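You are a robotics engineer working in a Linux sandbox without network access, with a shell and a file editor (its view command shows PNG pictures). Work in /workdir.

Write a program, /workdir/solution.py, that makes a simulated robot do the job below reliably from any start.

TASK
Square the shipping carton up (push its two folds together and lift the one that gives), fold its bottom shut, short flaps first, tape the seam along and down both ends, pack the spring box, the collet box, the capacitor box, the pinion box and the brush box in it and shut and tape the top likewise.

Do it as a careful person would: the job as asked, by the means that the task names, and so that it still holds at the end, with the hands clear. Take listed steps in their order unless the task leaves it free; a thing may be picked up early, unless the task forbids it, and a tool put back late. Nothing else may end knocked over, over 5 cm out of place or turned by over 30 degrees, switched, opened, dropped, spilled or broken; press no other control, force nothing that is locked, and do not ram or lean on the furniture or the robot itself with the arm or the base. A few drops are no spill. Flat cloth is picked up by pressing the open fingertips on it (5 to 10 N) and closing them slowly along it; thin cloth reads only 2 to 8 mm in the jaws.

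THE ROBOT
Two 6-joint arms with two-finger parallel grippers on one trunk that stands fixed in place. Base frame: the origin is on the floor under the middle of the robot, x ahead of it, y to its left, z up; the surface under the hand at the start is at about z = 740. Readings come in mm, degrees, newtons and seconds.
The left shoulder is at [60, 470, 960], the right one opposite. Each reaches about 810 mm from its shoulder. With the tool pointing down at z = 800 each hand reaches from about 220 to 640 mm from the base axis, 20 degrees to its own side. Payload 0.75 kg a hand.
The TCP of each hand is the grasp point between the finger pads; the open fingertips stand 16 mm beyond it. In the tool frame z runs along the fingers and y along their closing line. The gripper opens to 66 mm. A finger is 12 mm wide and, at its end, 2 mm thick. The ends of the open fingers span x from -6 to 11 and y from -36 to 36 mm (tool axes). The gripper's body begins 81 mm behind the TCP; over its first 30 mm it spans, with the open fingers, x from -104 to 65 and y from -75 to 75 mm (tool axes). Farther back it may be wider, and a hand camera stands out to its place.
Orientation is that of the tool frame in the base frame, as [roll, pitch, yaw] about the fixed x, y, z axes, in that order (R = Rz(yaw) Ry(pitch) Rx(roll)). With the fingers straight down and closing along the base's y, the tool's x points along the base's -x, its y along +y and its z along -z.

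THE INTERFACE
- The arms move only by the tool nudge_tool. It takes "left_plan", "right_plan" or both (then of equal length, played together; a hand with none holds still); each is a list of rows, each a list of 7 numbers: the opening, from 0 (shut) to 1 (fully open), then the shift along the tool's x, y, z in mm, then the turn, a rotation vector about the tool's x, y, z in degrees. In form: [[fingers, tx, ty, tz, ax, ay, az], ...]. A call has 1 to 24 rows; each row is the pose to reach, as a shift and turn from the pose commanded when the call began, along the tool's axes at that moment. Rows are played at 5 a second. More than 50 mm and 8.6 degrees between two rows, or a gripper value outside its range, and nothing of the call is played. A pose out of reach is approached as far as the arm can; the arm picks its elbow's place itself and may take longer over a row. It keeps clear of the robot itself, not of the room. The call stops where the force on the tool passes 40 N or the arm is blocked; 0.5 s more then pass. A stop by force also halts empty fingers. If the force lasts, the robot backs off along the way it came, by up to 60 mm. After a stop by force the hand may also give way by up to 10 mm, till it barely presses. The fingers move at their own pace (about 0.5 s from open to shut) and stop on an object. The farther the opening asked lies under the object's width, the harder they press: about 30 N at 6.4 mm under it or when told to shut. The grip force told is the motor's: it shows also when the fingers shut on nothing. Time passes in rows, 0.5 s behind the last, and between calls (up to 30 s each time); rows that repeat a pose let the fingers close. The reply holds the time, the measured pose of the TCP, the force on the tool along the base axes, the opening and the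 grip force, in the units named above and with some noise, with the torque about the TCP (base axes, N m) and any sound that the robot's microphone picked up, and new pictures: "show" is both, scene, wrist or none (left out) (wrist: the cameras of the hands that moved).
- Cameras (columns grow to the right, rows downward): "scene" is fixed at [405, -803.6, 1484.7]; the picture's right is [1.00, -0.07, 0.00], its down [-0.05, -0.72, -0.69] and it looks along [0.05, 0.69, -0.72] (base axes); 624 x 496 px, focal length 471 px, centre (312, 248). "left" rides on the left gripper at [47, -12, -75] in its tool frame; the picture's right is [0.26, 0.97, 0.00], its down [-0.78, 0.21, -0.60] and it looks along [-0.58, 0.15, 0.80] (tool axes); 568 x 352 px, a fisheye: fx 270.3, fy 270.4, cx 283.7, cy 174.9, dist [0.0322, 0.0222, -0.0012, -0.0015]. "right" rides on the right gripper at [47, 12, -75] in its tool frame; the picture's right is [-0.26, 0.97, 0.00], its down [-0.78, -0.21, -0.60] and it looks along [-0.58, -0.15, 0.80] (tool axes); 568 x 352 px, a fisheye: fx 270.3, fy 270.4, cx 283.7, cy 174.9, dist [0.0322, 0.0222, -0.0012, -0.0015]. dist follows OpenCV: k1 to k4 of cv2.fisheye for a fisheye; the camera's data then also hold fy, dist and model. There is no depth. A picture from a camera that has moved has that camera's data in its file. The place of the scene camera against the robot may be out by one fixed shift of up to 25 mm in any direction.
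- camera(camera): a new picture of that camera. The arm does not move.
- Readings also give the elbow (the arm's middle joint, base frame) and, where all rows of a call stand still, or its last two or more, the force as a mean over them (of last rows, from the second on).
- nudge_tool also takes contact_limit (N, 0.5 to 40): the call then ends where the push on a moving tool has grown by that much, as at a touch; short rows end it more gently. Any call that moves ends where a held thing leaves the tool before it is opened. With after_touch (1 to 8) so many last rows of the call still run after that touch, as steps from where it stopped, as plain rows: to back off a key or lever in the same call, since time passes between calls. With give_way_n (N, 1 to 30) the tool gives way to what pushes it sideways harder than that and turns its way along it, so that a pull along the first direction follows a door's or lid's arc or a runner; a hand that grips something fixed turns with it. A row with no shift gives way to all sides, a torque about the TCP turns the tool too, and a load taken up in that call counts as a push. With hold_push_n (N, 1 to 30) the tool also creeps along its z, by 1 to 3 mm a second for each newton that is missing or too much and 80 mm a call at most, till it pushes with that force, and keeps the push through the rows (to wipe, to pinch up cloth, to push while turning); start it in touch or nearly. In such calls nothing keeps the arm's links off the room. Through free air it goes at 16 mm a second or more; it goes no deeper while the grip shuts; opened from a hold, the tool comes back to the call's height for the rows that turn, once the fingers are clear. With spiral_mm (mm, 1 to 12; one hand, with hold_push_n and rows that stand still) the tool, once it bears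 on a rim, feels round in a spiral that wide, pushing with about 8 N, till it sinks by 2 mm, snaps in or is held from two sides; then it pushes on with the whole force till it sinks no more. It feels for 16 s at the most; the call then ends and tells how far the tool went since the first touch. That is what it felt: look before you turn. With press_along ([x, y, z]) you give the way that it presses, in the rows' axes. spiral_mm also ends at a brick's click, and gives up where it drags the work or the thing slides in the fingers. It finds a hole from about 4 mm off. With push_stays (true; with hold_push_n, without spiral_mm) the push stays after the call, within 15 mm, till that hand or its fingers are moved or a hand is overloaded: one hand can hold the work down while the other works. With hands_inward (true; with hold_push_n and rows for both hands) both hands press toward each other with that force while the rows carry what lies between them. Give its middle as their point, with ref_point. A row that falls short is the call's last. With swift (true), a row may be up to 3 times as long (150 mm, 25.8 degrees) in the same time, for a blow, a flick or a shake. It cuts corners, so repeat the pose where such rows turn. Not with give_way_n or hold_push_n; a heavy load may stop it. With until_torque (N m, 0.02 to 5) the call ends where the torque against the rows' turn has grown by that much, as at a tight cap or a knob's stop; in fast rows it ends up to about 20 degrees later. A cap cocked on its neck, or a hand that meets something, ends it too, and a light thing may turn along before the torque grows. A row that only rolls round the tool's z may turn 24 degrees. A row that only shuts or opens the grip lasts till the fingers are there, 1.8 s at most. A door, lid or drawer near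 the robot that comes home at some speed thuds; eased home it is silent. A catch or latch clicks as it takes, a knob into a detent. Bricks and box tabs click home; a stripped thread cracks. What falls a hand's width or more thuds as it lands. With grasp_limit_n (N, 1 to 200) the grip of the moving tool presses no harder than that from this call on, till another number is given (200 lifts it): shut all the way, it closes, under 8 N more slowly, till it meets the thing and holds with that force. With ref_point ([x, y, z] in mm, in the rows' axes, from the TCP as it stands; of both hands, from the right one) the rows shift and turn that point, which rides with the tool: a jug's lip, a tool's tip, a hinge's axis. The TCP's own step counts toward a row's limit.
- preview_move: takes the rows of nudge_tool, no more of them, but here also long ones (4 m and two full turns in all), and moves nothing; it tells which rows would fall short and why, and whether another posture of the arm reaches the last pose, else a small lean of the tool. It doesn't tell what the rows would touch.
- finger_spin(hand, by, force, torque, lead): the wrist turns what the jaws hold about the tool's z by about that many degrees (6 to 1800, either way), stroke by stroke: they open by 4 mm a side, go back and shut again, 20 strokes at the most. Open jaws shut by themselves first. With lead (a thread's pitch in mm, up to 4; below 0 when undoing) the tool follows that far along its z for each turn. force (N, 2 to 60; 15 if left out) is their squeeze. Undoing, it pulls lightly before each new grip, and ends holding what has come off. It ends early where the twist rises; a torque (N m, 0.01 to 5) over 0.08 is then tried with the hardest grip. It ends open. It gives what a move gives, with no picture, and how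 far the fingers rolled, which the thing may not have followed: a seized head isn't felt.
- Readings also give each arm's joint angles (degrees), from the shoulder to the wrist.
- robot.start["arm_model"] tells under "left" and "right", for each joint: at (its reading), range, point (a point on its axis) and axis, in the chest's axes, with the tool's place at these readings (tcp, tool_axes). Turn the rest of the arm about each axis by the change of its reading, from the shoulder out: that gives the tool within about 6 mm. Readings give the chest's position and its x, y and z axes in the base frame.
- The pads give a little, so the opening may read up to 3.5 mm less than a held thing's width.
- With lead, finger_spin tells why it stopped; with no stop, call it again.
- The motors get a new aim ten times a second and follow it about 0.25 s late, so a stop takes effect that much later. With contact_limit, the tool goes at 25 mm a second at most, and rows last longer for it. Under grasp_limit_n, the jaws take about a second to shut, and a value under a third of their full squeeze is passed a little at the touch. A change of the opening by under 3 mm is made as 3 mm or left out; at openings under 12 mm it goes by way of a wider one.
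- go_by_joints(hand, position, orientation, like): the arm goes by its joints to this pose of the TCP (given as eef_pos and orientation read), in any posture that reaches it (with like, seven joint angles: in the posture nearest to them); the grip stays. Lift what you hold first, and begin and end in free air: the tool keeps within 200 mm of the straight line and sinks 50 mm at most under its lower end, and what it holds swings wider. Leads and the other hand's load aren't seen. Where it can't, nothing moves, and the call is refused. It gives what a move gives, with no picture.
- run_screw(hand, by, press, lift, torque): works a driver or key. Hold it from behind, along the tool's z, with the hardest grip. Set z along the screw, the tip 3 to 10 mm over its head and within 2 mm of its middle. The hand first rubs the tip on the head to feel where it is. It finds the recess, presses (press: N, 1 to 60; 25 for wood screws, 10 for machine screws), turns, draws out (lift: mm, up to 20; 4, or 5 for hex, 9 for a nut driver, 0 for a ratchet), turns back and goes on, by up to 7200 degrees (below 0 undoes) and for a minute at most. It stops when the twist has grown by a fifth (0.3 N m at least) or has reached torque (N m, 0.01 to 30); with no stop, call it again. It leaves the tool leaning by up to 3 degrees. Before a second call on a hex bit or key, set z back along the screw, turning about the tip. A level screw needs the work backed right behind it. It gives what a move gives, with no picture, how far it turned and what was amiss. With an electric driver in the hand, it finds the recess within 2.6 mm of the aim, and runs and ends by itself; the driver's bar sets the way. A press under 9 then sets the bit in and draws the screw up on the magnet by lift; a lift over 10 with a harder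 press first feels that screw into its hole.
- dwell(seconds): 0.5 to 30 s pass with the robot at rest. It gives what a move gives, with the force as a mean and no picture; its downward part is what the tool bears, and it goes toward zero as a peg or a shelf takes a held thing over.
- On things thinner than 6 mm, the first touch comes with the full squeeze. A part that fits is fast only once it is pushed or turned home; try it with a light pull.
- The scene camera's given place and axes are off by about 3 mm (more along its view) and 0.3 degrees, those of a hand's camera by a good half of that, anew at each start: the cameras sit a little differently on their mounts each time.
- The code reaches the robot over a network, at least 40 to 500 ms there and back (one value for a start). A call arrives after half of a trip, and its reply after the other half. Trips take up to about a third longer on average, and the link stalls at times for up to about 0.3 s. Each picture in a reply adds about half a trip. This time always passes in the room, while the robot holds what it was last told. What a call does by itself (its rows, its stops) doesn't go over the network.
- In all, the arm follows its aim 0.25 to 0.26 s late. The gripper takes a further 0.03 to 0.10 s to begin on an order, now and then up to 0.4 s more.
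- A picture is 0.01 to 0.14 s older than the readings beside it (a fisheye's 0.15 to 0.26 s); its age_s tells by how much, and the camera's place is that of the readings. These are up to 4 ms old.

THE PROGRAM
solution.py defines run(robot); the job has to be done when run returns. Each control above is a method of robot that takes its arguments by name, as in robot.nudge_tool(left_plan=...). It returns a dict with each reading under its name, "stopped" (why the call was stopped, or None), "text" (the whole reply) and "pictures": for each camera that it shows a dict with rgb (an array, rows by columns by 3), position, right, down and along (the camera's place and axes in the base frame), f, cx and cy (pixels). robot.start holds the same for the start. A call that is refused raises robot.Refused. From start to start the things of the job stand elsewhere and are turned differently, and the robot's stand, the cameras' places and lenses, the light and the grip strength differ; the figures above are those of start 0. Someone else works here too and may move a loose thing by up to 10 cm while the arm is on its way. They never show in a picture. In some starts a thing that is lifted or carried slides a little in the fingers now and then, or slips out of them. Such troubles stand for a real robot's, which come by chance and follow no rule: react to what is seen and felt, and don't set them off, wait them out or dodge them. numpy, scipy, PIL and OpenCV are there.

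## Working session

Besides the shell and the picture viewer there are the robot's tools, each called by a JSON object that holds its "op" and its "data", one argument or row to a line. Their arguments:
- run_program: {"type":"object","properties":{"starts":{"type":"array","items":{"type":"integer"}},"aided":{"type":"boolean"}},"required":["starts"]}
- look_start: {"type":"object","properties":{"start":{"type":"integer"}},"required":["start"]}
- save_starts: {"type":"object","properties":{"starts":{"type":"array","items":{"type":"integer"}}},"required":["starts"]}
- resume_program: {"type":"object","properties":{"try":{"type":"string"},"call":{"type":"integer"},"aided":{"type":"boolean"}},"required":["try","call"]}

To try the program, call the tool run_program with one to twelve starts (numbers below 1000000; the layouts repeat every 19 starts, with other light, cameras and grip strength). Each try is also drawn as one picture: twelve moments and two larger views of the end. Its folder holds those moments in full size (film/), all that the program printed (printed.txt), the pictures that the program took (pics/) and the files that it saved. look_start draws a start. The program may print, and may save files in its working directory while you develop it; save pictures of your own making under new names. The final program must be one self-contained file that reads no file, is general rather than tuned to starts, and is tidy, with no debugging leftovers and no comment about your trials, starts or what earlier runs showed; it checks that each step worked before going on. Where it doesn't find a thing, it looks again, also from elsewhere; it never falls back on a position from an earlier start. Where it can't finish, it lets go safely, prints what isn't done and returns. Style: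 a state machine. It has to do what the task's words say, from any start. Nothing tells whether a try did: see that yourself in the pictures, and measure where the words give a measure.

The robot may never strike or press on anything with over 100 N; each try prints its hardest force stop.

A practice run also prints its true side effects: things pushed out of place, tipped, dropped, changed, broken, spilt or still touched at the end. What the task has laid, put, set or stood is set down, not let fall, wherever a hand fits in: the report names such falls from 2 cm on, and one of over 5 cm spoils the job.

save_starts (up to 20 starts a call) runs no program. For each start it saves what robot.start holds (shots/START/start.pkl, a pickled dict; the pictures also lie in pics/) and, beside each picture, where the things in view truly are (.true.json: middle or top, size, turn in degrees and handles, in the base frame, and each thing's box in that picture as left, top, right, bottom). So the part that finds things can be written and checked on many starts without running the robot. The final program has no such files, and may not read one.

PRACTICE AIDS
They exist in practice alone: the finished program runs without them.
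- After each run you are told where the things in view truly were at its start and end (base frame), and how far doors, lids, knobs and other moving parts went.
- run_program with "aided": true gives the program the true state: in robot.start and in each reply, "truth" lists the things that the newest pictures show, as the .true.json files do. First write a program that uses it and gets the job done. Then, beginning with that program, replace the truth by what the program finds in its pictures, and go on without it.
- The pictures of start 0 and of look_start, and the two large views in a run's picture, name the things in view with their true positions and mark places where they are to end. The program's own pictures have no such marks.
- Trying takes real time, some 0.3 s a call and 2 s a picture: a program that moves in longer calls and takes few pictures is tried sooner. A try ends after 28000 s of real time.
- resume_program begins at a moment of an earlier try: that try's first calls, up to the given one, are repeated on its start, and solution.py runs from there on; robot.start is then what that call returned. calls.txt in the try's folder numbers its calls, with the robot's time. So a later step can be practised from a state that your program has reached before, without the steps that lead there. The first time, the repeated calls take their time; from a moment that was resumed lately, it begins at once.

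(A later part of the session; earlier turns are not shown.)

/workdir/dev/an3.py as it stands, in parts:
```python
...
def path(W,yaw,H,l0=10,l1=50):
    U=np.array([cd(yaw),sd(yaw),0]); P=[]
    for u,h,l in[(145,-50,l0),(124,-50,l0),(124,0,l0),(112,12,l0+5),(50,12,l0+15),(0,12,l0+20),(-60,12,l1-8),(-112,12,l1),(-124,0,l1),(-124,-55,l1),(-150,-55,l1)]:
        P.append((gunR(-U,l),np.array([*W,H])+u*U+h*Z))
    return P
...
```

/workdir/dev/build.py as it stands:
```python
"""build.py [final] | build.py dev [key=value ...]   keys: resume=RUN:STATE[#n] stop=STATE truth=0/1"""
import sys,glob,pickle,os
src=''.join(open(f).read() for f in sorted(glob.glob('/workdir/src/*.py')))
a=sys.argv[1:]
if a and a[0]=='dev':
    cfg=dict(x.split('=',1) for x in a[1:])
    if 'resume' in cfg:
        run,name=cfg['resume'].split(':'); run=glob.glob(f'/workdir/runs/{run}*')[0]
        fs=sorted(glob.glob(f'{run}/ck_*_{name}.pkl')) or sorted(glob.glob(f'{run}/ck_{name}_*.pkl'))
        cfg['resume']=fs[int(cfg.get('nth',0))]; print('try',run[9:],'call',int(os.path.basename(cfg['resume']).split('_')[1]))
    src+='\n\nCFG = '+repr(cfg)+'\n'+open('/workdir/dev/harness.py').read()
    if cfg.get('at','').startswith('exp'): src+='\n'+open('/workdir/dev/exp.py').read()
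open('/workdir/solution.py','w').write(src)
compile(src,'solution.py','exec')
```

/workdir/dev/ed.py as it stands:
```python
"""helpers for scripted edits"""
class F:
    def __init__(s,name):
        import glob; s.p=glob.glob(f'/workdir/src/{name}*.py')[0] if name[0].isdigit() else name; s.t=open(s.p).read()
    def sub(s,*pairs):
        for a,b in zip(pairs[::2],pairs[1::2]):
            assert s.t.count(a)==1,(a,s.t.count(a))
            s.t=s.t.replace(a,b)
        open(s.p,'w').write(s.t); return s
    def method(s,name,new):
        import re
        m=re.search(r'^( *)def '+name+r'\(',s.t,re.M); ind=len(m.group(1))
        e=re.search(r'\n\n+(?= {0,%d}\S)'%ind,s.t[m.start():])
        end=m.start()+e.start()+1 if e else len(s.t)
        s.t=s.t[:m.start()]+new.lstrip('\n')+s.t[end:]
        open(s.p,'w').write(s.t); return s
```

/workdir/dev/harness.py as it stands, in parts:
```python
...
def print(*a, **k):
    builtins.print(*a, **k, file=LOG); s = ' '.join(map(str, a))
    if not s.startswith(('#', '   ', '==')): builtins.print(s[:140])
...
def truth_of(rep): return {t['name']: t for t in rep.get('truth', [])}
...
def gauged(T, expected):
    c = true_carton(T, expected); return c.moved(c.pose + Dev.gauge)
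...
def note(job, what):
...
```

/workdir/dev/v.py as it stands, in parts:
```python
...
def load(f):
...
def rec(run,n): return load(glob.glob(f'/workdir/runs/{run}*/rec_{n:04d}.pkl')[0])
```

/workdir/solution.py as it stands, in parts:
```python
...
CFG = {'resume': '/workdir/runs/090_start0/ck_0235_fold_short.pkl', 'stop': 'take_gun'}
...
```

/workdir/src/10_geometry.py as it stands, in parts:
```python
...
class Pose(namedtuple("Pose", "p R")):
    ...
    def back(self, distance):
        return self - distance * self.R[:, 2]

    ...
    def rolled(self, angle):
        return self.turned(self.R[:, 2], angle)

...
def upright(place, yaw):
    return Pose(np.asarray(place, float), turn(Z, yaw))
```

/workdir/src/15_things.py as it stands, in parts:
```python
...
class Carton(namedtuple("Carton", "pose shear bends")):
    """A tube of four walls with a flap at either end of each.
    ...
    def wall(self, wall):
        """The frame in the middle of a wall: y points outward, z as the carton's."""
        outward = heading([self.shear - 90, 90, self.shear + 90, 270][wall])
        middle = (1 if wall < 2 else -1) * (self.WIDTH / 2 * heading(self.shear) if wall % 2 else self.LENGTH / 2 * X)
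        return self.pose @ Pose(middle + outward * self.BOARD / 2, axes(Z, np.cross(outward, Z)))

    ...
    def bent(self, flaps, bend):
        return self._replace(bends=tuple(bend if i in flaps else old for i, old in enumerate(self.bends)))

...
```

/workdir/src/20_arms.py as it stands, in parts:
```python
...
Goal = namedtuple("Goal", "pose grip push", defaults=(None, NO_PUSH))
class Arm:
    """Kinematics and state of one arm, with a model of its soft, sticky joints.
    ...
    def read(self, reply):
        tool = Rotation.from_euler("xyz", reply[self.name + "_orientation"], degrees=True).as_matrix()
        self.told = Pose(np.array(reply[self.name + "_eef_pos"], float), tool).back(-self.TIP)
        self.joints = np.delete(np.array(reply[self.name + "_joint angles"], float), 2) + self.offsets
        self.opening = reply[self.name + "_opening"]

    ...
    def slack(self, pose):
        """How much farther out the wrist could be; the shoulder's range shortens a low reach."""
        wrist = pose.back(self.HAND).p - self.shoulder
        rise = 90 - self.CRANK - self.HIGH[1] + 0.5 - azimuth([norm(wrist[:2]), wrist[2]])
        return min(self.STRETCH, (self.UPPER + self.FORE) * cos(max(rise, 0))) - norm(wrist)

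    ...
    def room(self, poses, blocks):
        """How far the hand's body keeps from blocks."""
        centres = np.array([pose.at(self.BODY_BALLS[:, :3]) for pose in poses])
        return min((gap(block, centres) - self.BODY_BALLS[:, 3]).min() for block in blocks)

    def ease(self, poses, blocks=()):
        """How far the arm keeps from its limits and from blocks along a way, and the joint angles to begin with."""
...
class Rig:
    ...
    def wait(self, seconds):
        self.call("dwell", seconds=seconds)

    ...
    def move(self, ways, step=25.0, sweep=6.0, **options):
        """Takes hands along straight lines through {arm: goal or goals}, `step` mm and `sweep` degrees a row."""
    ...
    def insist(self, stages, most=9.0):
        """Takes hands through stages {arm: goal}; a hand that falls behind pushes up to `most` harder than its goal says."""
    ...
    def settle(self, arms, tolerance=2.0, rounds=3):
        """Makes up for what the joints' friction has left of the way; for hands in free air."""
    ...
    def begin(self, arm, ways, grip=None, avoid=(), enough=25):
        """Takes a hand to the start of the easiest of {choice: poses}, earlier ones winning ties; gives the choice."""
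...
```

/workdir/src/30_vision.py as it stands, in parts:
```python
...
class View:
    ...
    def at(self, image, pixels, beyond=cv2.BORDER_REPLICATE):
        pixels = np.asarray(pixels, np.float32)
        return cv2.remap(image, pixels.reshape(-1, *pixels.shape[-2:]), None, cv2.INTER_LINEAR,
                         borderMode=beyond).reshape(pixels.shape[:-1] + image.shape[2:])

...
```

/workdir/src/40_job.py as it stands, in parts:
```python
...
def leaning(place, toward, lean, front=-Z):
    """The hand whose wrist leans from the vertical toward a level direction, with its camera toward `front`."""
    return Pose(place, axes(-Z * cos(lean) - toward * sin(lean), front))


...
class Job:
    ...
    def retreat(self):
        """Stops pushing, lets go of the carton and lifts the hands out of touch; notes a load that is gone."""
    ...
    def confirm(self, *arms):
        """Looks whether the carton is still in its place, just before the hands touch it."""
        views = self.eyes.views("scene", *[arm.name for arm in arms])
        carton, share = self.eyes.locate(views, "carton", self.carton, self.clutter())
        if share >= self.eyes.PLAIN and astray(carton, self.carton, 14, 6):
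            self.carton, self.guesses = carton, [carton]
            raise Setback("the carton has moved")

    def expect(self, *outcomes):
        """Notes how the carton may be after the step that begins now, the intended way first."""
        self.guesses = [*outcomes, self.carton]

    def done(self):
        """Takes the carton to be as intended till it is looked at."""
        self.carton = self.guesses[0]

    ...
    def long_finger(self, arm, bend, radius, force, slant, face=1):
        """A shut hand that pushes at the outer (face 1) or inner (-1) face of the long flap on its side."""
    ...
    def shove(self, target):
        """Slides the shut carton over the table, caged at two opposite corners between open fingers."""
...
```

```bash
cd /workdir && cut -c1-150 runs/091_start0/log.txt | head -70
```

```text
== #235 t=589 r=0 fold_short
   locate 0.90 d[1 1 0] y0 w0 b0/0/-1/-1  C[ 445 -152  864] y-47 t0 w85 b31/-2/30/-1 
#246 deep l[11  1  9]o0 r[-4  7  8]o0 C[ 447 -148  864] y-48 t0 w88 b134/-2/133/-2
   carton 0.83 d[3 0 0] y-1 w1 b-1/1/0/-1  C[ 443 -148  864] y-48 t0 w88 b82/-2/81/-1 
== #254 t=641 r=35 fold_long
#256 [(-53, 42), (15, 32)] l[-1 -1  9]o0 r[0 1 0]o0 C[ 443 -148  864] y-48 t0 w88 b82/-2/81/-1
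   locate 0.90 d[0 0 0] y-1 w1 b-1/0/1/1  C[ 443 -148  864] y-48 t0 w88 b82/-2/81/-1 
#262 [0. 0.] l[  2   3 -12]o0 r[ 1 -2  1]o0 C[ 443 -149  864] y-48 t0 w88 b82/4/81/8
#263 [0.3 0.2] l[  9   8 -10]o0 r[ 0 -4  1]o0 C[ 445 -148  864] y-49 t0 w90 b82/10/81/16
#264 [2.  0.7] l[  7   8 -10]o0 r[ 1 -4  1]o0 C[ 445 -148  864] y-49 t0 w90 b81/12/81/17
#265 [3.3 1.1] l[  6   7 -11]o0 r[ 1 -4  0]o0 C[ 444 -148  864] y-49 t0 w90 b81/13/81/18
#266 [4.3 1.4] l[16 14 -9]o0 r[ 0 -5  3]o0 C[ 449 -144  864] y-49 t0 w90 b82/20/82/21
#267 [7.1 2.3] l[16 14 -9]o0 r[ 1 -4  3]o0 C[ 449 -144  864] y-49 t0 w90 b82/22/82/22
!! STOP 268 stopped in row 3 (left hand): the arm was blocked (hand on something outside); the commanded pose is now the measured one
fold_long: stopped in row 3 (left hand): the arm was blocked (hand on something outside); the commanded pose is now the measured one
   carton 0.89 d[2 1 0] y-1 w1 b-0/1/1/-0  C[ 452 -138  864] y-42 t0 w89 b81/8/80/9 
== #278 t=684 r=64 fold_long
#281 [(-42, 38), (15, 32)] l[-1  0  8]o0 r[0 0 1]o0 C[ 452 -138  864] y-42 t0 w89 b81/8/80/9
   locate 0.91 d[0 1 0] y-1 w1 b-1/1/1/0  C[ 452 -138  864] y-42 t0 w89 b81/8/80/9 
#289 [0. 0.] l[ 4  3 -1]o0 r[ 2 -3  2]o0 C[ 455 -138  864] y-42 t0 w90 b81/15/81/17
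#290 [0.8 0.3] l[16 12  0]o0 r[ 1 -5  3]o0 C[ 460 -132  864] y-42 t0 w90 b82/20/81/20
#291 [4.2 1. ] l[15 12  0]o0 r[ 2 -4  3]o0 C[ 460 -132  864] y-42 t0 w90 b82/20/82/21
#292 [7.5 1.6] l[13 10 -1]o0 r[ 2 -4  2]o0 C[ 459 -133  864] y-41 t0 w90 b82/22/82/22
!! STOP 293 stopped in row 4 (left hand): the arm was blocked (hand on something outside); the commanded pose is now the measured one
fold_long: stopped in row 4 (left hand): the arm was blocked (hand on something outside); the commanded pose is now the measured one
   carton 0.93 d[2 1 0] y-1 w1 b-1/0/0/-0  C[ 470 -120  864] y-36 t0 w89 b81/10/80/10 
== #303 t=729 r=93 place
   locate 0.84 d[0 0 0] y-0 w1 b2/1/3/1  C[ 470 -120  864] y-36 t0 w89 b81/10/80/10 
#307 (0, 20, 0, 1) r[ 0 -2  4]o66 C[ 470 -120  864] y-36 t0 w89 b81/10/80/10
#308 around r[ 0  1 -1]o66 
#310 pinched r[ 0  1 -1]o2 C[ 473 -118  864] y-36 t0 w89 b81/9/80/10
#311 carried r[-1  0 -2]o2 C[ 443 -161  867] y-45 t3 w89 b81/9/80/8
   carton 0.85 d[2 0 0] y-1 w1 b-1/1/1/0  C[ 444 -160  864] y-45 t0 w89 b81/9/80/9 
== #319 t=763 r=114 fold_long
#321 [(-48, 40), (15, 32)] l[ 0  0 10]o0 r[-1  1  1]o0 C[ 444 -160  864] y-45 t0 w89 b81/9/80/9
   locate 0.90 d[0 1 0] y-1 w1 b-1/1/0/1  C[ 444 -160  864] y-45 t0 w89 b81/9/80/9 
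#326 [0. 0.] l[ 3  3 -4]o0 r[ 1 -3  0]o0 C[ 445 -160  864] y-44 t0 w90 b81/15/81/18
#327 [0.7 0.4] l[17 13 -4]o0 r[-1 -4  2]o0 C[ 451 -155  864] y-44 t0 w90 b82/19/81/20
#328 [3.9 1.2] l[17 13 -4]o0 r[ 0 -4  2]o0 C[ 451 -154  864] y-44 t0 w90 b82/20/82/21
#329 [7.1 1.7] l[14 12 -6]o0 r[ 1 -3  1]o0 C[ 450 -155  864] y-44 t0 w90 b82/22/82/22
!! STOP 330 stopped in row 4 (left hand): the arm was blocked (hand on something outside); the commanded pose is now the measured one
fold_long: stopped in row 4 (left hand): the arm was blocked (hand on something outside); the commanded pose is now the measured one
   carton 0.90 d[2 1 0] y-1 w1 b-1/1/1/-0  C[ 459 -145  864] y-39 t0 w90 b81/9/80/10 
== #340 t=804 r=140 fold_long
#343 [(-42, 38), (15, 32)] l[-1  1  9]o0 r[-1  0  1]o0 C[ 459 -145  864] y-39 t0 w90 b81/9/80/10
   locate 0.93 d[0 1 0] y-0 w1 b-1/1/0/0  C[ 459 -145  864] y-39 t0 w90 b81/9/80/10 
#348 [0. 0.] l[0 1 6]o0 r[ 2 -3  1]o0 C[ 462 -144  864] y-36 t0 w90 b81/16/81/17
#349 [0.6 0.3] l[13  9 10]o0 r[ 2 -5  3]o0 C[ 467 -139  864] y-36 t0 w90 b82/20/81/20
#350 [4.2 1.1] l[12  8 10]o0 r[ 2 -4  3]o0 C[ 467 -139  864] y-36 t0 w90 b82/21/82/21
#351 [7.5 1.7] l[10  6  9]o0 r[ 2 -4  3]o0 C[ 466 -140  864] y-36 t0 w90 b82/22/82/22
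#352 [9.  2.3] l[19 15 11]o0 r[ 1 -6  6]o0 C[ 469 -136  864] y-36 t0 w90 b83/26/83/26
#353 [9.  3.7] l[-26 -14 -10]o0 r[ 2 -1 -1]o0 C[ 455 -137  864] y-24 t0 w91 b87/62/88/43
#354 [3.6 3.5] l[-22  -9 -10]o0 r[ 0  1 -1]o0 C[ 456 -136  864] y-24 t0 w91 b88/69/89/55
#355 [-0.4  3.2] l[-15  -6  -2]o0 r[-1  1 -3]o0 C[ 458 -136  864] y-24 t0 w90 b89/72/88/68
#356 [-1.9  2.7] l[-11  -5   1]o0 r[-1  1 -2]o0 C[ 459 -136  864] y-24 t0 w90 b89/79/89/80
#357 [-2.   2.3] l[-9 -5  3]o0 r[-2 -1 -1]o0 C[ 459 -137  864] y-24 t0 w89 b90/88/90/90
   carton 0.93 d[3 1 0] y-0 w1 b-4/1/-0/3  C[ 459 -139  864] y-24 t0 w89 b88/53/88/53 
== #365 t=862 r=176 place
#370 [(32, -1), (40, -1)] l[ 0 -1  7]o66 r[ 1 -1  6]o66 C[ 459 -138  864] y-24 t0 w89 b88/53/88/53
   locate 0.93 d[2 2 0] y-0 w1 b0/1/-2/-0  C[ 459 -138  864] y-24 t0 w89 b88/53/88/53 
#374 22 l[0 0 6]o66 r[ 2 -1  6]o66 
#375 0 l[-1 -2  9]o66 r[-3  6  0]o66 C[ 459 -134  864] y-24 t0 w89 b88/53/88/53
#376 0 l[-5 -5  8]o66 r[0 4 0]o66 C[ 441 -159  864] y-42 t0 w88 b88/52/88/52
#377 25 l[ 0  0 -2]o66 r[-1  0  0]o66 
   carton 0.90 d[1 1 0] y-1 w1 b-2/2/2/2  C[ 441 -159  864] y-42 t0 w88 b88/52/88/52 
== #383 t=897 r=199 take_gun
end r=199 cpu=6
```

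```bash
cd /workdir && cat > dev/exp.py <<'EOF'
def exp(job):
    rig = job.rig; flaps = {job.left: Carton.NEAR, job.right: Carton.FAR}
    for front, lean, roll, shift, radius in eval(CFG['v']):
        carton = gauged(truth_of(rig.robot.last), job.carton) if 'shipping carton' in truth_of(rig.robot.last) and job.tries['x'] else job.carton
        job.tries['x'] += 1
        def finger(arm, bend, radius, force, lean):
            flap = carton.flap(flaps[arm], bend); outward = carton.wall(flaps[arm]).R[:, 1]
            pose = leaning(flap.at([0, 6, radius]) + shift * carton.pose.R[:, 1], outward, lean, front * Z).rolled(roll * job.sides[arm])
            return Goal(pose, 0.0, -force * flap.R[:, 1])
        blocks = [carton.blocks()[5], carton.blocks()[7]]
        print('variant', front, lean, roll, shift, radius, 'room', [round(a.room([finger(a, 152, radius, 0, lean).pose], blocks)) for a in flaps], 'slack', round(job.left.slack(finger(job.left, 152, radius, 0, lean).pose)))
        try:
            for arm in flaps: rig.begin(arm, {0: [finger(arm, -5, 110, 0, 42).pose, finger(arm, 152, radius, 0, lean).pose]}, 0.0)
            rig.move({arm: finger(arm, 8, 56, 0, 42) for arm in flaps}); rig.settle(rig.arms, 3)
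            rig.move({arm: [finger(arm, *s) for s in ((50, 58, 3, 42), (80, radius, 4, 42), (100, radius, 6, 40), (120, radius, 8, (40 + lean) / 2))] for arm in flaps}, step=10); job.note(120)
            for bend, force in ((135, 10), (145, 12), (152, 13)):
                rig.move({arm: finger(arm, bend, radius, force, lean) for arm in flaps}, step=6); job.note(bend)
            rig.wait(float(CFG.get('hold', 3))); job.note('held')
            rig.move({arm: [finger(arm, 100, radius, 0, 40), finger(arm, 60, 52, 0, 40), finger(arm, 0, 130, 0, 42)] for arm in flaps}, step=14); job.note('off')
        except Setback as e: print(e); job.retreat()
EOF
python dev/build.py dev resume=090_start0:fold_short at=exp "v=[(-1,34,0,0,48),(1,34,0,0,48),(-1,24,25,30,50),(-1,24,-25,30,50),(1,24,25,30,50),(1,24,-25,30,50)]"
cat > /tmp/t.py <<'EOF'
exec(open('/workdir/dev/v.py').read())
r=rec('091_start0',260) if glob.glob('/workdir/runs/091_start0/rec_0260.pkl') else None
print(sorted(glob.glob('/workdir/runs/091_start0/rec_*'))[:5])
c=Carton(upright([445,-152,864],-47),88.,(30.,0,30.,0,0,0,0,0))
reply=pickle.load(open(sorted(glob.glob('/workdir/runs/091_start0/rec_*'))[0],'rb'))['last']
arms=[Arm(n,reply) for n in('left','right')]
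for front,lean,roll,shift,radius in [(-1,36,0,0,46),(-1,28,0,0,56),(-1,34,0,0,48),(1,34,0,0,48),(-1,24,25,30,50),(-1,24,-25,30,50),(1,24,25,30,50),(1,24,-25,30,50)]:
    out=[]
    for arm,fl,side in zip(arms,(2,0),(-1,1)):
        flap=c.flap(fl,152); pose=leaning(flap.at([0,6,radius])+shift*c.pose.R[:,1],c.wall(fl).R[:,1],lean,front*Z).rolled(roll*side)
        out.append((round(arm.room([pose],[c.blocks()[5],c.blocks()[7]])),round(arm.slack(pose)),round(arm.ease([pose])[0])))
    print(front,lean,roll,shift,radius,out)
EOF
python /tmp/t.py
```

```text
try runs/090_start0 call 235
['/workdir/runs/091_start0/rec_0241.pkl', '/workdir/runs/091_start0/rec_0254.pkl', '/workdir/runs/091_start0/rec_0259.pkl', '/workdir/runs/091_start0/rec_0278.pkl', '/workdir/runs/091_start0/rec_0284.pkl']
-1 36 0 0 46 [(26, 70, 25), (26, 44, 25)]
-1 28 0 0 56 [(10, 40, 23), (10, 54, 25)]
-1 34 0 0 48 [(22, 63, 25), (22, 46, 25)]
1 34 0 0 48 [(22, 63, 21), (22, 46, 25)]
-1 24 25 30 50 [(8, 34, 21), (7, 28, 19)]
-1 24 -25 30 50 [(-19, 34, 21), (-19, 28, 19)]
1 24 25 30 50 [(7, 34, 21), (5, 28, 19)]
1 24 -25 30 50 [(-19, 34, 15), (-19, 28, 19)]
```

```bash
cd /workdir && python dev/build.py dev resume=090_start0:fold_short at=exp "v=[(-1,34,0,0,48),(1,34,0,0,48),(-1,26,25,38,50),(1,26,25,38,50),(-1,20,30,38,50)]"
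```

```text
try runs/090_start0 call 235
```

{"op": "resume_program", "data": {
  "try": "runs/090_start0",
  "call": 235,
  "aided": true
}}

```text
start 0: the program ran to its end; ended at 711 s after 44 calls; force stops 2, the hardest at 40 N; side effects: none; picture: runs/092_start0/film.png
truly, at the start (base frame, mm): shipping carton middle [422.0, -254.0, 742.0], turned -56.0 degrees; spring box middle [583.0, 19.0, 753.0], turned 175.0 degrees; shipping carton inside top [387.0, -278.0, 818.0], turned -56.0 degrees; collet box middle [509.0, 152.0, 755.0], turned 123.0 degrees; capacitor box middle [377.0, 64.0, 756.0], turned 170.0 degrees; pinion box middle [358.0, 172.0, 758.0], turned -117.0 degrees; brush box middle [491.0, -15.0, 752.0], turned 129.0 degrees; shipping carton left bottom flap middle [334.0, -271.0, 748.0], turned to 0.0 degrees (shut 90.0, open 0.0); shipping carton front bottom flap middle [350.0, -302.0, 742.0], turned to 0.0 degrees (shut 90.0, open 0.0); shipping carton left wall middle [402.0, -225.0, 748.0], turned to 2.0 degrees (shut 90.0, open 0.0); shipping carton left top flap middle [471.0, -179.0, 748.0], turned to 0.0 degrees (shut 90.0, open 0.0); shipping carton front top flap middle [494.0, -206.0, 742.0], turned to 0.0 degrees (shut 90.0, open 0.0); shipping carton back bottom flap middle [433.0, -427.0, 751.0], turned to 0.0 degrees (shut 90.0, open 0.0); shipping carton back wall middle [505.0, -379.0, 751.0], turned to 178.0 degrees (shut 90.0, open 0.0); shipping carton right bottom flap middle [456.0, -454.0, 744.0], turned to -0.0 degrees (shut 90.0, open 0.0); shipping carton right wall middle [524.0, -408.0, 744.0], turned to 2.0 degrees (shut 90.0, open 0.0)
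truly, at the end (base frame, mm): shipping carton middle [402.0, -192.0, 864.0], turned -46.0 degrees; spring box middle [513.0, 258.0, 753.0], turned 40.0 degrees; shipping carton inside top [457.0, -138.0, 906.0], turned -46.0 degrees; collet box middle [509.0, 152.0, 755.0], turned 123.0 degrees; capacitor box middle [416.0, 242.0, 756.0], turned 0.0 degrees; pinion box middle [358.0, 172.0, 758.0], turned -117.0 degrees; brush box middle [300.0, 226.0, 752.0], turned 0.0 degrees; shipping carton left bottom flap middle [406.0, -86.0, 914.0], turned to 80.6 degrees (shut 90.0, open 0.0); shipping carton back bottom flap middle [514.0, -85.0, 950.0], turned to -1.5 degrees (shut 90.0, open 0.0); shipping carton right bottom flap middle [510.0, -191.0, 915.0], turned to 80.4 degrees (shut 90.0, open 0.0); shipping carton left wall middle [380.0, -58.0, 864.0], turned to 89.4 degrees (shut 90.0, open 0.0); shipping carton front bottom flap middle [401.0, -192.0, 950.0], turned to -1.4 degrees (shut 90.0, open 0.0); shipping carton right wall middle [536.0, -219.0, 864.0], turned to 89.4 degrees (shut 90.0, open 0.0); shipping carton back wall middle [513.0, -85.0, 864.0], turned to 90.6 degrees (shut 90.0, open 0.0); shipping carton left top flap middle [380.0, -58.0, 782.0], turned to -0.0 degrees (shut 90.0, open 0.0); shipping carton right top flap middle [536.0, -219.0, 782.0], turned to 0.1 degrees (shut 90.0, open 0.0)
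truly, parts that move: shipping carton left bottom flap turns from 90 (shut) to 0 (open) degrees: 0 at the start, 0 to 135.5 on the way, 80.6 at the end; shipping carton front bottom flap turns from 90 (shut) to 0 (open) degrees: 0 at the start, -1.5 to 0 on the way, -1.4 at the end; shipping carton left wall turns from 90 (shut) to 0 (open) degrees: 2 at the start, 2 to 90.1 on the way, 89.4 at the end; shipping carton left top flap turns from 90 (shut) to 0 (open) degrees: 0 at the start, 0 to 0 on the way, -0 at the end; shipping carton front top flap turns from 90 (shut) to 0 (open) degrees: 0 at the start, 0 to 1.4 on the way, 1.4 at the end; shipping carton back bottom flap turns from 90 (shut) to 0 (open) degrees: 0 at the start, -2 to 0 on the way, -1.5 at the end; shipping carton back wall turns from 90 (shut) to 0 (open) degrees: 178 at the start, 89.9 to 178 on the way, 90.6 at the end; shipping carton right bottom flap turns from 90 (shut) to 0 (open) degrees: -0 at the start, -0 to 136.7 on the way, 80.4 at the end
variant -1 34 0 0 48 room [22, 21] slack 62
!! STOP 244 stopped in row 3 (left hand): the force on the tool passed its limit at 40 N (the readings are from after the stop); the command
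stopped in row 3 (left hand): the force on the tool passed its limit at 40 N (the readings are from after the stop); the commanded pose is n
variant 1 34 0 0 48 room [23, 23] slack 63
variant -1 26 25 38 50 room [7, 7] slack 44
!! STOP 271 stopped in row 4 (left hand): the force on the tool passed its limit at 40 N (the readings are from after the stop); the command
stopped in row 4 (left hand): the force on the tool passed its limit at 40 N (the readings are from after the stop); the commanded pose is n
variant 1 26 25 38 50 room [0, 0] slack 48
the right arm finds no way to do that there
variant -1 20 30 38 50 room [4, 4] slack 26
the right arm finds no way to do that there
end r=70 cpu=1
```

```bash
cd /workdir && cut -c1-150 runs/092_start0/log.txt | head -70
```

```text
variant -1 34 0 0 48 room [22, 21] slack 62
#241 120 l[ 1  4 -6]o0 r[ 3 -6  2]o0 C[ 446 -153  864] y-47 t0 w87 b127/-2/134/-2
#242 135 l[6 1 4]o0 r[ 3 -3  8]o0 C[ 447 -152  864] y-47 t0 w87 b136/-2/136/-2
#243 145 l[12  1 11]o0 r[ 1  6 14]o0 C[ 448 -147  864] y-47 t0 w88 b137/-2/134/-2
!! STOP 244 stopped in row 3 (left hand): the force on the tool passed its limit at 40 N (the readings are from after the stop); the commanded pose is
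stopped in row 3 (left hand): the force on the tool passed its limit at 40 N (the readings are from after the stop); the commanded pose is now the mea
variant 1 34 0 0 48 room [23, 23] slack 63
#256 120 l[ 0  5 -5]o0 r[ 2 -4 -5]o0 C[ 446 -148  864] y-46 t0 w88 b124/-1/125/-1
#257 135 l[5 2 5]o0 r[0 2 4]o0 C[ 447 -147  864] y-46 t0 w87 b127/-1/126/-1
#258 145 l[ 9  0 13]o0 r[-1  8 10]o0 C[ 449 -144  864] y-46 t0 w88 b127/-1/126/-1
#259 152 l[13  0 18]o0 r[-3 13 14]o0 C[ 450 -143  864] y-46 t0 w88 b127/-1/125/-1
#260 held l[13  1 18]o0 r[-2 14 14]o0 C[ 451 -142  864] y-46 t0 w88 b127/-1/125/-1
#261 off l[ 2  0 -8]o0 r[0 1 0]o0 C[ 446 -148  864] y-46 t0 w88 b78/-1/78/-1
variant -1 26 25 38 50 room [7, 7] slack 44
#268 120 l[-1  3 -1]o0 r[ 2 -4 -4]o0 C[ 446 -147  864] y-46 t0 w88 b129/-1/129/-3
#269 135 l[2 0 6]o0 r[2 1 4]o0 C[ 448 -148  864] y-46 t0 w89 b134/-2/136/-3
#270 145 l[ 6 -2 13]o0 r[-1  9  9]o0 C[ 449 -145  864] y-45 t0 w90 b135/-2/135/-3
!! STOP 271 stopped in row 4 (left hand): the force on the tool passed its limit at 40 N (the readings are from after the stop); the commanded pose is
stopped in row 4 (left hand): the force on the tool passed its limit at 40 N (the readings are from after the stop); the commanded pose is now the mea
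variant 1 26 25 38 50 room [0, 0] slack 48
the right arm finds no way to do that there
variant -1 20 30 38 50 room [4, 4] slack 26
the right arm finds no way to do that there
end r=70 cpu=1
```

```bash
cd /workdir && cat > /tmp/e.py <<'EOF'
import sys; sys.path.insert(0,'/workdir/dev')
from ed import F
f=F('40')
f.sub('''        if self.taped and self.boxes:
            return self.splay if max(carton.bends[1:4:2]) > -35 else self.pack
        if short < 18:
            return self.crease_short
        if short < 77 and long < 40:
            return self.fold_short
        return self.fold_long if long < 40 else self.tape
''','''        if long > 40:
            return self.tape
        if short > 81:
            return self.fold_long
        if max(carton.bends[1:4:2]) > -35:
            return self.splay
        if self.taped and self.boxes:
            return self.pack
        return self.crease_short if short < 18 else self.fold_short
''')
f.method('fold_short','''
    def fold_short(self):
        """Pushes both short flaps deep into the carton, so that they spring back to level; any higher, they jam the long ones."""
        rig, carton = self.rig, self.carton
        flaps = {self.left: Carton.NEAR, self.right: Carton.FAR}

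        def finger(arm, bend, radius, force, lean):
            flap = carton.flap(flaps[arm], bend)
            outward = carton.wall(flaps[arm]).R[:, 1]
            return Goal(leaning(flap.at([0, 6, radius]), outward, lean), 0.0, -force * flap.R[:, 1])

        for arm in flaps:
            rig.begin(arm, {0: [finger(arm, -5, 110, 0, 42).pose, finger(arm, 150, 56, 0, 20).pose]}, 0.0)
        self.confirm(*flaps)
        self.expect(carton.bent(flaps.values(), 88.0))
        rig.move({arm: finger(arm, 8, 56, 0, 42) for arm in flaps})
        rig.settle(rig.arms, 3)
        steps = [(50, 58, 3, 42), (80, 56, 4, 38), (100, 56, 5, 32), (120, 56, 6, 26), (135, 56, 8, 22)]
        rig.move({arm: [finger(arm, *step) for step in steps] for arm in flaps}, step=10)
        self.note("135")
        rig.insist([{arm: finger(arm, bend, 56, 10, 20) for arm in flaps} for bend in (143, 150)])
        rig.wait(15)
        self.note("held")
        rig.move({arm: [finger(arm, 100, 52, 0, 32), finger(arm, 60, 52, 0, 38), finger(arm, 0, 130, 0, 42)] for arm in flaps}, step=14)
        self.done()
''')
i=f.t.index('    SLANTS = '); j=f.t.index('    def shove(')
f.t=f.t[:i]+'''    SLANTS = {("left", 1): [(-42, 38), (-48, 40), (-53, 42)], ("right", 1): [(15, 32), (25, 35), (35, 35)],
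              ("left", -1): [(-38, 0), (-45, 0), (-52, 0)], ("right", -1): [(30, 5), (20, 5)]}

    def push_long(self, face, final):
        """Pushes both long flaps to a bend, from which they spring back. A flap that is shut already is held down first."""
        rig, carton = self.rig, self.carton
        starts = {self.left: carton.bends[Carton.LEFT], self.right: carton.bends[Carton.RIGHT]}
        holding = [arm for arm in starts if starts[arm] > 40 and face > 0]

        def beside(arm, slant):
            touch = self.long_finger(arm, starts[arm], 58, 1, slant, face)
            return touch.pose - 20 * touch.push

        def pushing(arm, bend):
            if arm in holding:
                return self.long_finger(arm, 90, 62, 16, slants[arm])
            gone = max(face * (bend - starts[arm]), 0)
            return self.long_finger(arm, starts[arm] + face * gone, 58, np.interp(gone, [0, 20, 90], [2, 5, 7]), slants[arm], face)

        slants = {arm: rig.begin(arm, {slant: [beside(arm, slant) + 75 * Z, beside(arm, slant), self.long_finger(arm, final, 58, 0, slant, face).pose]
                                       for slant in self.SLANTS[arm.name, face]}, 0.0, enough=10) for arm in starts}
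        self.note(list(slants.values()))
        self.confirm(*starts)
        self.expect(carton.bent([Carton.LEFT, Carton.RIGHT], 0.59 * final))
        rig.move({arm: beside(arm, slants[arm]) for arm in starts})
        rig.settle(rig.arms, 3)
        for arm in holding:
            rig.move({arm: [self.long_finger(arm, 70, 60, 4, slants[arm]), pushing(arm, 90)]}, step=8)
        bends = np.arange(final, face * min(face * start for start in starts.values()), -14 * face)[::-1]
        rig.insist([{arm: pushing(arm, bend) for arm in starts} for bend in bends])
        rig.wait(12)
        rig.move({arm: [self.long_finger(arm, face * bend, radius, 0, slants[arm], face) for bend, radius in ((62, 55), (33, 58), (10, 125))]
                  for arm in starts}, step=12)
        self.done()

    def splay(self):
        """Spreads the long flaps so that a hand fits in."""
        self.push_long(-1, -95.0)

    def fold_long(self):
        """Pushes the long flaps down; they spring back to a gable."""
        self.push_long(1, 90.0)

'''+f.t[j:]
f.sub()
EOF
python /tmp/e.py && python dev/build.py dev resume=090_start0:fold_short stop=take_gun
```

```text
try runs/090_start0 call 235
```

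{"op": "resume_program", "data": {
  "try": "runs/090_start0",
  "call": 235,
  "aided": true
}}

```text
start 0: the program ran to its end; ended at 871 s after 137 calls; force stops 0; side effects: none; picture: runs/093_start0/film.png
truly, at the start (base frame, mm): shipping carton middle [422.0, -254.0, 742.0], turned -56.0 degrees; spring box middle [583.0, 19.0, 753.0], turned 175.0 degrees; shipping carton inside top [387.0, -278.0, 818.0], turned -56.0 degrees; collet box middle [509.0, 152.0, 755.0], turned 123.0 degrees; capacitor box middle [377.0, 64.0, 756.0], turned 170.0 degrees; pinion box middle [358.0, 172.0, 758.0], turned -117.0 degrees; brush box middle [491.0, -15.0, 752.0], turned 129.0 degrees; shipping carton left bottom flap middle [334.0, -271.0, 748.0], turned to 0.0 degrees (shut 90.0, open 0.0); shipping carton front bottom flap middle [350.0, -302.0, 742.0], turned to 0.0 degrees (shut 90.0, open 0.0); shipping carton left wall middle [402.0, -225.0, 748.0], turned to 2.0 degrees (shut 90.0, open 0.0); shipping carton left top flap middle [471.0, -179.0, 748.0], turned to 0.0 degrees (shut 90.0, open 0.0); shipping carton front top flap middle [494.0, -206.0, 742.0], turned to 0.0 degrees (shut 90.0, open 0.0); shipping carton back bottom flap middle [433.0, -427.0, 751.0], turned to 0.0 degrees (shut 90.0, open 0.0); shipping carton back wall middle [505.0, -379.0, 751.0], turned to 178.0 degrees (shut 90.0, open 0.0); shipping carton right bottom flap middle [456.0, -454.0, 744.0], turned to -0.0 degrees (shut 90.0, open 0.0); shipping carton right wall middle [524.0, -408.0, 744.0], turned to 2.0 degrees (shut 90.0, open 0.0)
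truly, at the end (base frame, mm): shipping carton middle [354.0, -271.0, 864.0], turned -38.0 degrees; spring box middle [513.0, 258.0, 753.0], turned 40.0 degrees; shipping carton inside top [402.0, -211.0, 906.0], turned -38.0 degrees; collet box middle [509.0, 152.0, 755.0], turned 123.0 degrees; capacitor box middle [416.0, 242.0, 756.0], turned 0.0 degrees; pinion box middle [358.0, 172.0, 758.0], turned -117.0 degrees; brush box middle [300.0, 226.0, 752.0], turned 0.0 degrees; shipping carton left bottom flap middle [343.0, -182.0, 943.0], turned to 25.9 degrees (shut 90.0, open 0.0); shipping carton front bottom flap middle [331.0, -300.0, 920.0], turned to -78.7 degrees (shut 90.0, open 0.0); shipping carton left wall middle [336.0, -167.0, 864.0], turned to 63.6 degrees (shut 90.0, open 0.0); shipping carton right bottom flap middle [503.0, -293.0, 943.0], turned to 24.9 degrees (shut 90.0, open 0.0); shipping carton back bottom flap middle [516.0, -175.0, 919.0], turned to -80.2 degrees (shut 90.0, open 0.0); shipping carton left top flap middle [336.0, -167.0, 782.0], turned to -0.6 degrees (shut 90.0, open 0.0); shipping carton back wall middle [492.0, -204.0, 864.0], turned to 116.4 degrees (shut 90.0, open 0.0); shipping carton front top flap middle [355.0, -270.0, 778.0], turned to 1.5 degrees (shut 90.0, open 0.0); shipping carton right wall middle [510.0, -308.0, 864.0], turned to 63.6 degrees (shut 90.0, open 0.0)
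truly, parts that move: shipping carton left bottom flap turns from 90 (shut) to 0 (open) degrees: 0 at the start, 0 to 33.2 on the way, 25.9 at the end; shipping carton front bottom flap turns from 90 (shut) to 0 (open) degrees: 0 at the start, -147.6 to 0 on the way, -78.7 at the end; shipping carton left wall turns from 90 (shut) to 0 (open) degrees: 2 at the start, 2 to 105.8 on the way, 63.6 at the end; shipping carton left top flap turns from 90 (shut) to 0 (open) degrees: 0 at the start, -0.6 to 0 on the way, -0.6 at the end; shipping carton front top flap turns from 90 (shut) to 0 (open) degrees: 0 at the start, -2.4 to 5.4 on the way, 1.5 at the end; shipping carton back bottom flap turns from 90 (shut) to 0 (open) degrees: 0 at the start, -137.3 to 0 on the way, -80.2 at the end; shipping carton back wall turns from 90 (shut) to 0 (open) degrees: 178 at the start, 74.1 to 178 on the way, 116.4 at the end; shipping carton right bottom flap turns from 90 (shut) to 0 (open) degrees: -0 at the start, -0 to 31.3 on the way, 24.9 at the end
Giving up at 'place': the bottom is not shut and taped; the spring box is not packed; the collet box is not packed; the capacitor box is not
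end r=198 cpu=11
```

```bash
cd /workdir && cut -c1-150 runs/093_start0/log.txt | head -70
```

```text
== #235 t=589 r=0 splay
#238 [(-45, 0), (30, 5)] l[-1  1 10]o0 r[-2  0  3]o0 C[ 445 -152  864] y-47 t0 w85 b31/-2/30/-1
   locate 0.79 d[1 2 0] y-0 w1 b1/1/0/-0  C[ 445 -152  864] y-47 t0 w85 b31/-2/30/-1 
#244 [0. 0.] l[-5 -3  0]o0 r[-2  2 -4]o0 C[ 440 -155  864] y-62 t0 w102 b31/-12/30/-12
#245 [ 1.1 -0.2] l[-9 -6  1]o0 r[-2  0 -3]o0 C[ 438 -157  864] y-63 t0 w106 b31/-20/30/-22
#246 [ 3.2 -0.7] l[-5 -3  0]o0 r[-1  0 -4]o0 C[ 440 -156  864] y-62 t0 w104 b31/-24/30/-23
#247 [ 4.1 -1.3] l[ 3  7 -3]o0 r[ 0  3 -1]o0 C[ 440 -155  864] y-61 t0 w104 b31/-50/30/-34
#248 [ 2.8 -1.2] l[ 5 10 -3]o0 r[-2  3  2]o0 C[ 435 -157  864] y-61 t0 w104 b31/-66/30/-44
#249 [ 1.  -0.7] l[ 3  7 -2]o0 r[-2  3  0]o0 C[ 435 -157  864] y-61 t0 w104 b31/-76/30/-63
#250 [ 0.  -0.6] l[ 1  4 -3]o0 r[-3  3  1]o0 C[ 434 -158  864] y-61 t0 w104 b31/-88/30/-80
#251 [-0.7 -0.4] l[-1  3 -1]o0 r[-2  4 -1]o0 C[ 434 -158  864] y-61 t0 w104 b31/-98/30/-100
   carton 0.92 d[2 0 0] y-0 w0 b1/-1/0/-2  C[ 435 -157  864] y-60 t0 w99 b31/-60/30/-60 
== #258 t=644 r=38 place
#262 [(40, -1), (40, -1)] l[0 0 8]o66 r[ 0 -1  1]o66 C[ 435 -156  864] y-60 t0 w99 b31/-60/30/-60
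   locate 0.88 d[2 0 0] y-1 w2 b1/-1/0/-1  C[ 435 -157  864] y-60 t0 w99 b31/-60/30/-60 
#266 22 l[ 5 -7 36]o66 r[ 3 -2  6]o66 C[ 447 -155  864] y-61 t0 w95 b31/-103/30/-141
#267 0 l[14  0 35]o66 r[-1  4  5]o66 C[ 450 -149  864] y-56 t0 w76 b31/-106/30/-142
#268 0 l[19 -3 37]o66 r[-3  8  6]o66 C[ 460 -137  864] y-36 t0 w61 b31/-105/30/-126
#269 25 l[14 -3 36]o66 r[0 0 2]o66 C[ 469 -130  875] y-32 t7 w72 b31/-104/30/-80
   carton 0.89 d[1 1 0] y-1 w1 b2/14/2/-2  C[ 481 -143  864] y-30 t0 w74 b31/-62/30/-79 
== #277 t=681 r=63 place
#281 [(40, -1), (40, -1)] l[ 1 -1  7]o66 r[1 0 6]o66 C[ 481 -143  864] y-30 t0 w74 b31/-62/30/-79
   locate 0.89 d[1 1 0] y-0 w1 b1/0/-1/-2  C[ 481 -143  864] y-30 t0 w74 b31/-62/30/-79 
#285 22 l[ 1 -9 29]o66 r[ 4  0 15]o66 C[ 483 -141  864] y-30 t0 w74 b31/-124/30/-141
#286 0 l[ 7 -3 24]o66 r[ 4 -1 10]o66 C[ 485 -138  864] y-25 t0 w56 b31/-130/30/-142
#287 0 l[12  0 24]o66 r[1 3 3]o66 C[ 474 -147  864] y-25 t0 w50 b31/-130/30/-125
#288 25 l[ 8 -1 13]o66 r[ 0 -1  0]o66 C[ 479 -155  866] y-26 t1 w63 b31/-129/30/-85
   carton 0.79 d[2 0 0] y-1 w1 b3/23/1/-2  C[ 440 -209  864] y-35 t0 w72 b31/-76/30/-74 
== #296 t=719 r=92 place
#300 [(40, -1), (40, -1)] l[0 0 8]o66 r[1 0 5]o66 C[ 440 -209  864] y-35 t0 w72 b31/-76/30/-74
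   locate 0.76 d[1 1 0] y-1 w2 b1/7/-1/-2  C[ 440 -209  864] y-35 t0 w72 b31/-76/30/-74 
#304 22 l[ 1 -6 26]o66 r[ 2 -2  9]o66 C[ 441 -206  864] y-35 t0 w73 b31/-127/30/-145
#305 0 l[ 3 -3 22]o66 r[2 0 6]o66 C[ 443 -203  864] y-28 t0 w52 b31/-129/30/-141
#306 0 l[-4 -7  8]o66 r[2 4 5]o66 C[ 441 -169  864] y-26 t0 w32 b30/-121/30/-135
#307 25 l[ 0  0 -3]o66 r[0 0 0]o66 C[ 426 -151  866] y-24 t2 w57 b30/-75/30/-127
   carton 0.95 d[2 0 0] y-1 w1 b1/-0/1/-2  C[449 -99 864] y-32 t0 w69 b30/-65/30/-85 
== #315 t=758 r=118 place
#319 [(40, -1), (40, -1)] l[ 1 -1  5]o66 r[1 1 4]o66 C[449 -99 864] y-32 t0 w69 b30/-65/30/-85
   locate 0.93 d[1 0 0] y-1 w2 b2/0/0/-1  C[449 -99 864] y-32 t0 w69 b30/-65/30/-85 
#323 22 l[ 5 -2 15]o66 r[ 3  1 13]o66 C[450 -98 864] y-32 t0 w69 b30/-137/30/-143
#324 0 l[ 3 -3 12]o66 r[1 3 9]o66 C[450 -95 864] y-24 t0 w45 b30/-136/30/-138
#325 0 l[ 1 -3 15]o66 r[-2  6  2]o66 C[ 453 -140  864] y-27 t0 w28 b27/-129/28/-119
#326 25 l[4 1 4]o66 r[0 0 0]o66 C[ 467 -162  868] y-25 t3 w53 b27/-125/28/-86
   carton 0.88 d[2 0 0] y-1 w1 b2/-1/1/-3  C[ 433 -227  864] y-35 t0 w65 b27/-79/28/-74 
== #334 t=794 r=145 place
#338 [(48, -1), (40, -1)] l[0 0 8]o66 r[0 0 3]o66 C[ 433 -227  864] y-35 t0 w65 b27/-79/28/-74
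   locate 0.82 d[1 1 0] y-0 w1 b1/-1/1/-2  C[ 433 -227  864] y-35 t0 w65 b27/-79/28/-74 
#342 22 l[ 3 -7 36]o66 r[ 2 -3  7]o66 C[ 431 -224  864] y-35 t0 w67 b27/-106/32/-148
#343 0 l[ 4 -6 36]o66 r[ 2 -1  4]o66 C[ 440 -222  864] y-26 t0 w45 b27/-108/33/-140
#344 0 l[-4 -7  6]o66 r[0 4 4]o66 C[ 443 -168  864] y-24 t1 w26 b26/-123/27/-134
#345 25 l[ 0  0 -3]o66 r[0 0 2]o66 C[ 434 -152  865] y-23 t1 w51 b26/-78/26/-126
   carton 0.93 d[2 0 0] y-1 w1 b1/-0/2/-2  C[455 -96 864] y-31 t0 w66 b26/-67/26/-86 
== #353 t=834 r=172 place
#357 [(40, -1), (40, -1)] l[ 1 -1  6]o66 r[ 2 -2  5]o66 C[455 -96 864] y-31 t0 w66 b26/-67/26/-86
   locate 0.90 d[1 0 0] y-1 w1 b2/-0/-2/-1  C[455 -96 864] y-31 t0 w66 b26/-67/26/-86 
#361 22 l[ 4 -3 14]o66 r[ 3  0 12]o66 C[456 -95 864] y-31 t0 w65 b26/-137/26/-143
#362 0 l[ 3 -2 13]o66 r[ 2  3 10]o66 C[456 -92 864] y-24 t0 w42 b26/-134/26/-138
#363 0 l[ 2 -3 15]o66 r[-1  5  1]o66 C[ 455 -140  864] y-27 t0 w24 b25/-128/26/-110
#364 25 l[6 0 7]o66 r[-1  0 -1]o66 C[ 475 -162  873] y-23 t7 w56 b25/-125/26/-87
   carton 0.90 d[2 0 0] y-1 w1 b2/-0/1/-2  C[ 417 -239  864] y-39 t0 w64 b25/-80/26/-79 
Giving up at 'place': the bottom is not shut and taped; the spring box is not packed; the collet box is not packed; the capacitor box is not packed; t
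end r=198 cpu=11
```

```bash
cd /workdir && cat > dev/exp.py <<'EOF'
def exp(job):
    rig = job.rig; flaps = {job.left: Carton.NEAR, job.right: Carton.FAR}
    for lean, radius in eval(CFG['v']):
        carton = gauged(truth_of(rig.robot.last), job.carton) if 'shipping carton' in truth_of(rig.robot.last) and job.tries['x'] else job.carton
        job.tries['x'] += 1
        def finger(arm, bend, radius, force, lean):
            flap = carton.flap(flaps[arm], bend); outward = carton.wall(flaps[arm]).R[:, 1]
            return Goal(leaning(flap.at([0, 8, radius]), outward, lean), 0.0, -force * flap.R[:, 1])
        blocks = [carton.blocks()[5], carton.blocks()[7]]
        steps = [(50, 58, 3, 42), (80, 50, 4, 45), (95, radius, 5, 48), (110, radius, 6, 48), (125, radius, 8, 42), (137, radius, 10, 33), (170 - lean, radius, 12, lean)]
        print('variant', lean, radius, 'room', [round(job.left.room([finger(job.left, *s).pose], blocks)) for s in steps])
        try:
            for arm in flaps: rig.begin(arm, {0: [finger(arm, -5, 110, 0, 42).pose, finger(arm, *steps[-1]).pose]}, 0.0)
            rig.move({arm: finger(arm, 8, 56, 0, 42) for arm in flaps}); rig.settle(rig.arms, 3)
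            rig.move({arm: [finger(arm, *s) for s in steps[:-2]] for arm in flaps}, step=10); job.note(125)
            for s in steps[-2:] + [(170 - lean, radius, 17, lean), (170 - lean, radius, 22, lean)]:
                rig.move({arm: finger(arm, *s) for arm in flaps}, step=6); job.note(s)
            rig.wait(float(CFG.get('hold', 3))); job.note('held')
            rig.move({arm: [finger(arm, 130, radius, 3, 40), finger(arm, 100, radius, 0, 48), finger(arm, 60, 52, 0, 42), finger(arm, 0, 130, 0, 42)] for arm in flaps}, step=14); job.note('off')
        except Setback as e: print(e); job.retreat()
EOF
python dev/build.py dev resume=090_start0:fold_short at=exp "v=[(24,46),(20,42),(24,54),(20,50)]"
```

```text
try runs/090_start0 call 235
```

{"op": "resume_program", "data": {
  "try": "runs/090_start0",
  "call": 235,
  "aided": true
}}

```text
start 0: the program ran to its end; ended at 700 s after 51 calls; force stops 2, the hardest at 40 N; side effects: none; picture: runs/094_start0/film.png
truly, at the start (base frame, mm): shipping carton middle [422.0, -254.0, 742.0], turned -56.0 degrees; spring box middle [583.0, 19.0, 753.0], turned 175.0 degrees; shipping carton inside top [387.0, -278.0, 818.0], turned -56.0 degrees; collet box middle [509.0, 152.0, 755.0], turned 123.0 degrees; capacitor box middle [377.0, 64.0, 756.0], turned 170.0 degrees; pinion box middle [358.0, 172.0, 758.0], turned -117.0 degrees; brush box middle [491.0, -15.0, 752.0], turned 129.0 degrees; shipping carton left bottom flap middle [334.0, -271.0, 748.0], turned to 0.0 degrees (shut 90.0, open 0.0); shipping carton front bottom flap middle [350.0, -302.0, 742.0], turned to 0.0 degrees (shut 90.0, open 0.0); shipping carton left wall middle [402.0, -225.0, 748.0], turned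 to 2.0 degrees (shut 90.0, open 0.0); shipping carton left top flap middle [471.0, -179.0, 748.0], turned to 0.0 degrees (shut 90.0, open 0.0); shipping carton front top flap middle [494.0, -206.0, 742.0], turned to 0.0 degrees (shut 90.0, open 0.0); shipping carton back bottom flap middle [433.0, -427.0, 751.0], turned to 0.0 degrees (shut 90.0, open 0.0); shipping carton back wall middle [505.0, -379.0, 751.0], turned to 178.0 degrees (shut 90.0, open 0.0); shipping carton right bottom flap middle [456.0, -454.0, 744.0], turned to -0.0 degrees (shut 90.0, open 0.0); shipping carton right wall middle [524.0, -408.0, 744.0], turned to 2.0 degrees (shut 90.0, open 0.0)
truly, at the end (base frame, mm): shipping carton middle [393.0, -180.0, 864.0], turned -53.0 degrees; spring box middle [513.0, 258.0, 753.0], turned 40.0 degrees; shipping carton inside top [455.0, -134.0, 906.0], turned -53.0 degrees; collet box middle [509.0, 152.0, 755.0], turned 123.0 degrees; capacitor box middle [416.0, 242.0, 756.0], turned 0.0 degrees; pinion box middle [358.0, 172.0, 758.0], turned -117.0 degrees; brush box middle [300.0, 226.0, 752.0], turned 0.0 degrees; shipping carton left bottom flap middle [412.0, -79.0, 908.0], turned to 90.9 degrees (shut 90.0, open 0.0); shipping carton right bottom flap middle [502.0, -195.0, 907.0], turned to 92.5 degrees (shut 90.0, open 0.0); shipping carton front bottom flap middle [392.0, -181.0, 950.0], turned to -1.5 degrees (shut 90.0, open 0.0); shipping carton back bottom flap middle [521.0, -93.0, 950.0], turned to -1.2 degrees (shut 90.0, open 0.0); shipping carton left wall middle [390.0, -47.0, 864.0], turned to 87.4 degrees (shut 90.0, open 0.0); shipping carton right wall middle [524.0, -227.0, 864.0], turned to 87.4 degrees (shut 90.0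, open 0.0); shipping carton back wall middle [520.0, -94.0, 864.0], turned to 92.6 degrees (shut 90.0, open 0.0); shipping carton left top flap middle [390.0, -47.0, 782.0], turned to -0.0 degrees (shut 90.0, open 0.0); shipping carton right top flap middle [523.0, -227.0, 782.0], turned to 0.1 degrees (shut 90.0, open 0.0)
truly, parts that move: shipping carton left bottom flap turns from 90 (shut) to 0 (open) degrees: 0 at the start, 0 to 147.5 on the way, 90.9 at the end; shipping carton front bottom flap turns from 90 (shut) to 0 (open) degrees: 0 at the start, -1.6 to 0 on the way, -1.5 at the end; shipping carton left wall turns from 90 (shut) to 0 (open) degrees: 2 at the start, 2 to 87.8 on the way, 87.4 at the end; shipping carton left top flap turns from 90 (shut) to 0 (open) degrees: 0 at the start, 0 to 0 on the way, -0 at the end; shipping carton front top flap turns from 90 (shut) to 0 (open) degrees: 0 at the start, 0 to 1.4 on the way, 1.4 at the end; shipping carton back bottom flap turns from 90 (shut) to 0 (open) degrees: 0 at the start, -2.9 to 0 on the way, -1.2 at the end; shipping carton back wall turns from 90 (shut) to 0 (open) degrees: 178 at the start, 92.2 to 178 on the way, 92.6 at the end; shipping carton right bottom flap turns from 90 (shut) to 0 (open) degrees: -0 at the start, -0 to 150.3 on the way, 92.5 at the end
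variant 24 46 room [42, 21, 23, 23, 19, 12, 4]
variant 20 42 room [43, 22, 28, 28, 24, 16, 4]
!! STOP 256 stopped in row 4 (left hand): the force on the tool passed its limit at 40 N (the readings are from after the stop); the command
stopped in row 4 (left hand): the force on the tool passed its limit at 40 N (the readings are from after the stop); the commanded pose is n
variant 24 54 room [43, 22, 17, 18, 15, 9, 2]
!! STOP 270 stopped in row 4 (left hand): the force on the tool passed its limit at 40 N (the readings are from after the stop); the command
stopped in row 4 (left hand): the force on the tool passed its limit at 40 N (the readings are from after the stop); the commanded pose is n
variant 20 50 room [43, 22, 21, 21, 18, 11, 2]
end r=69 cpu=1
```

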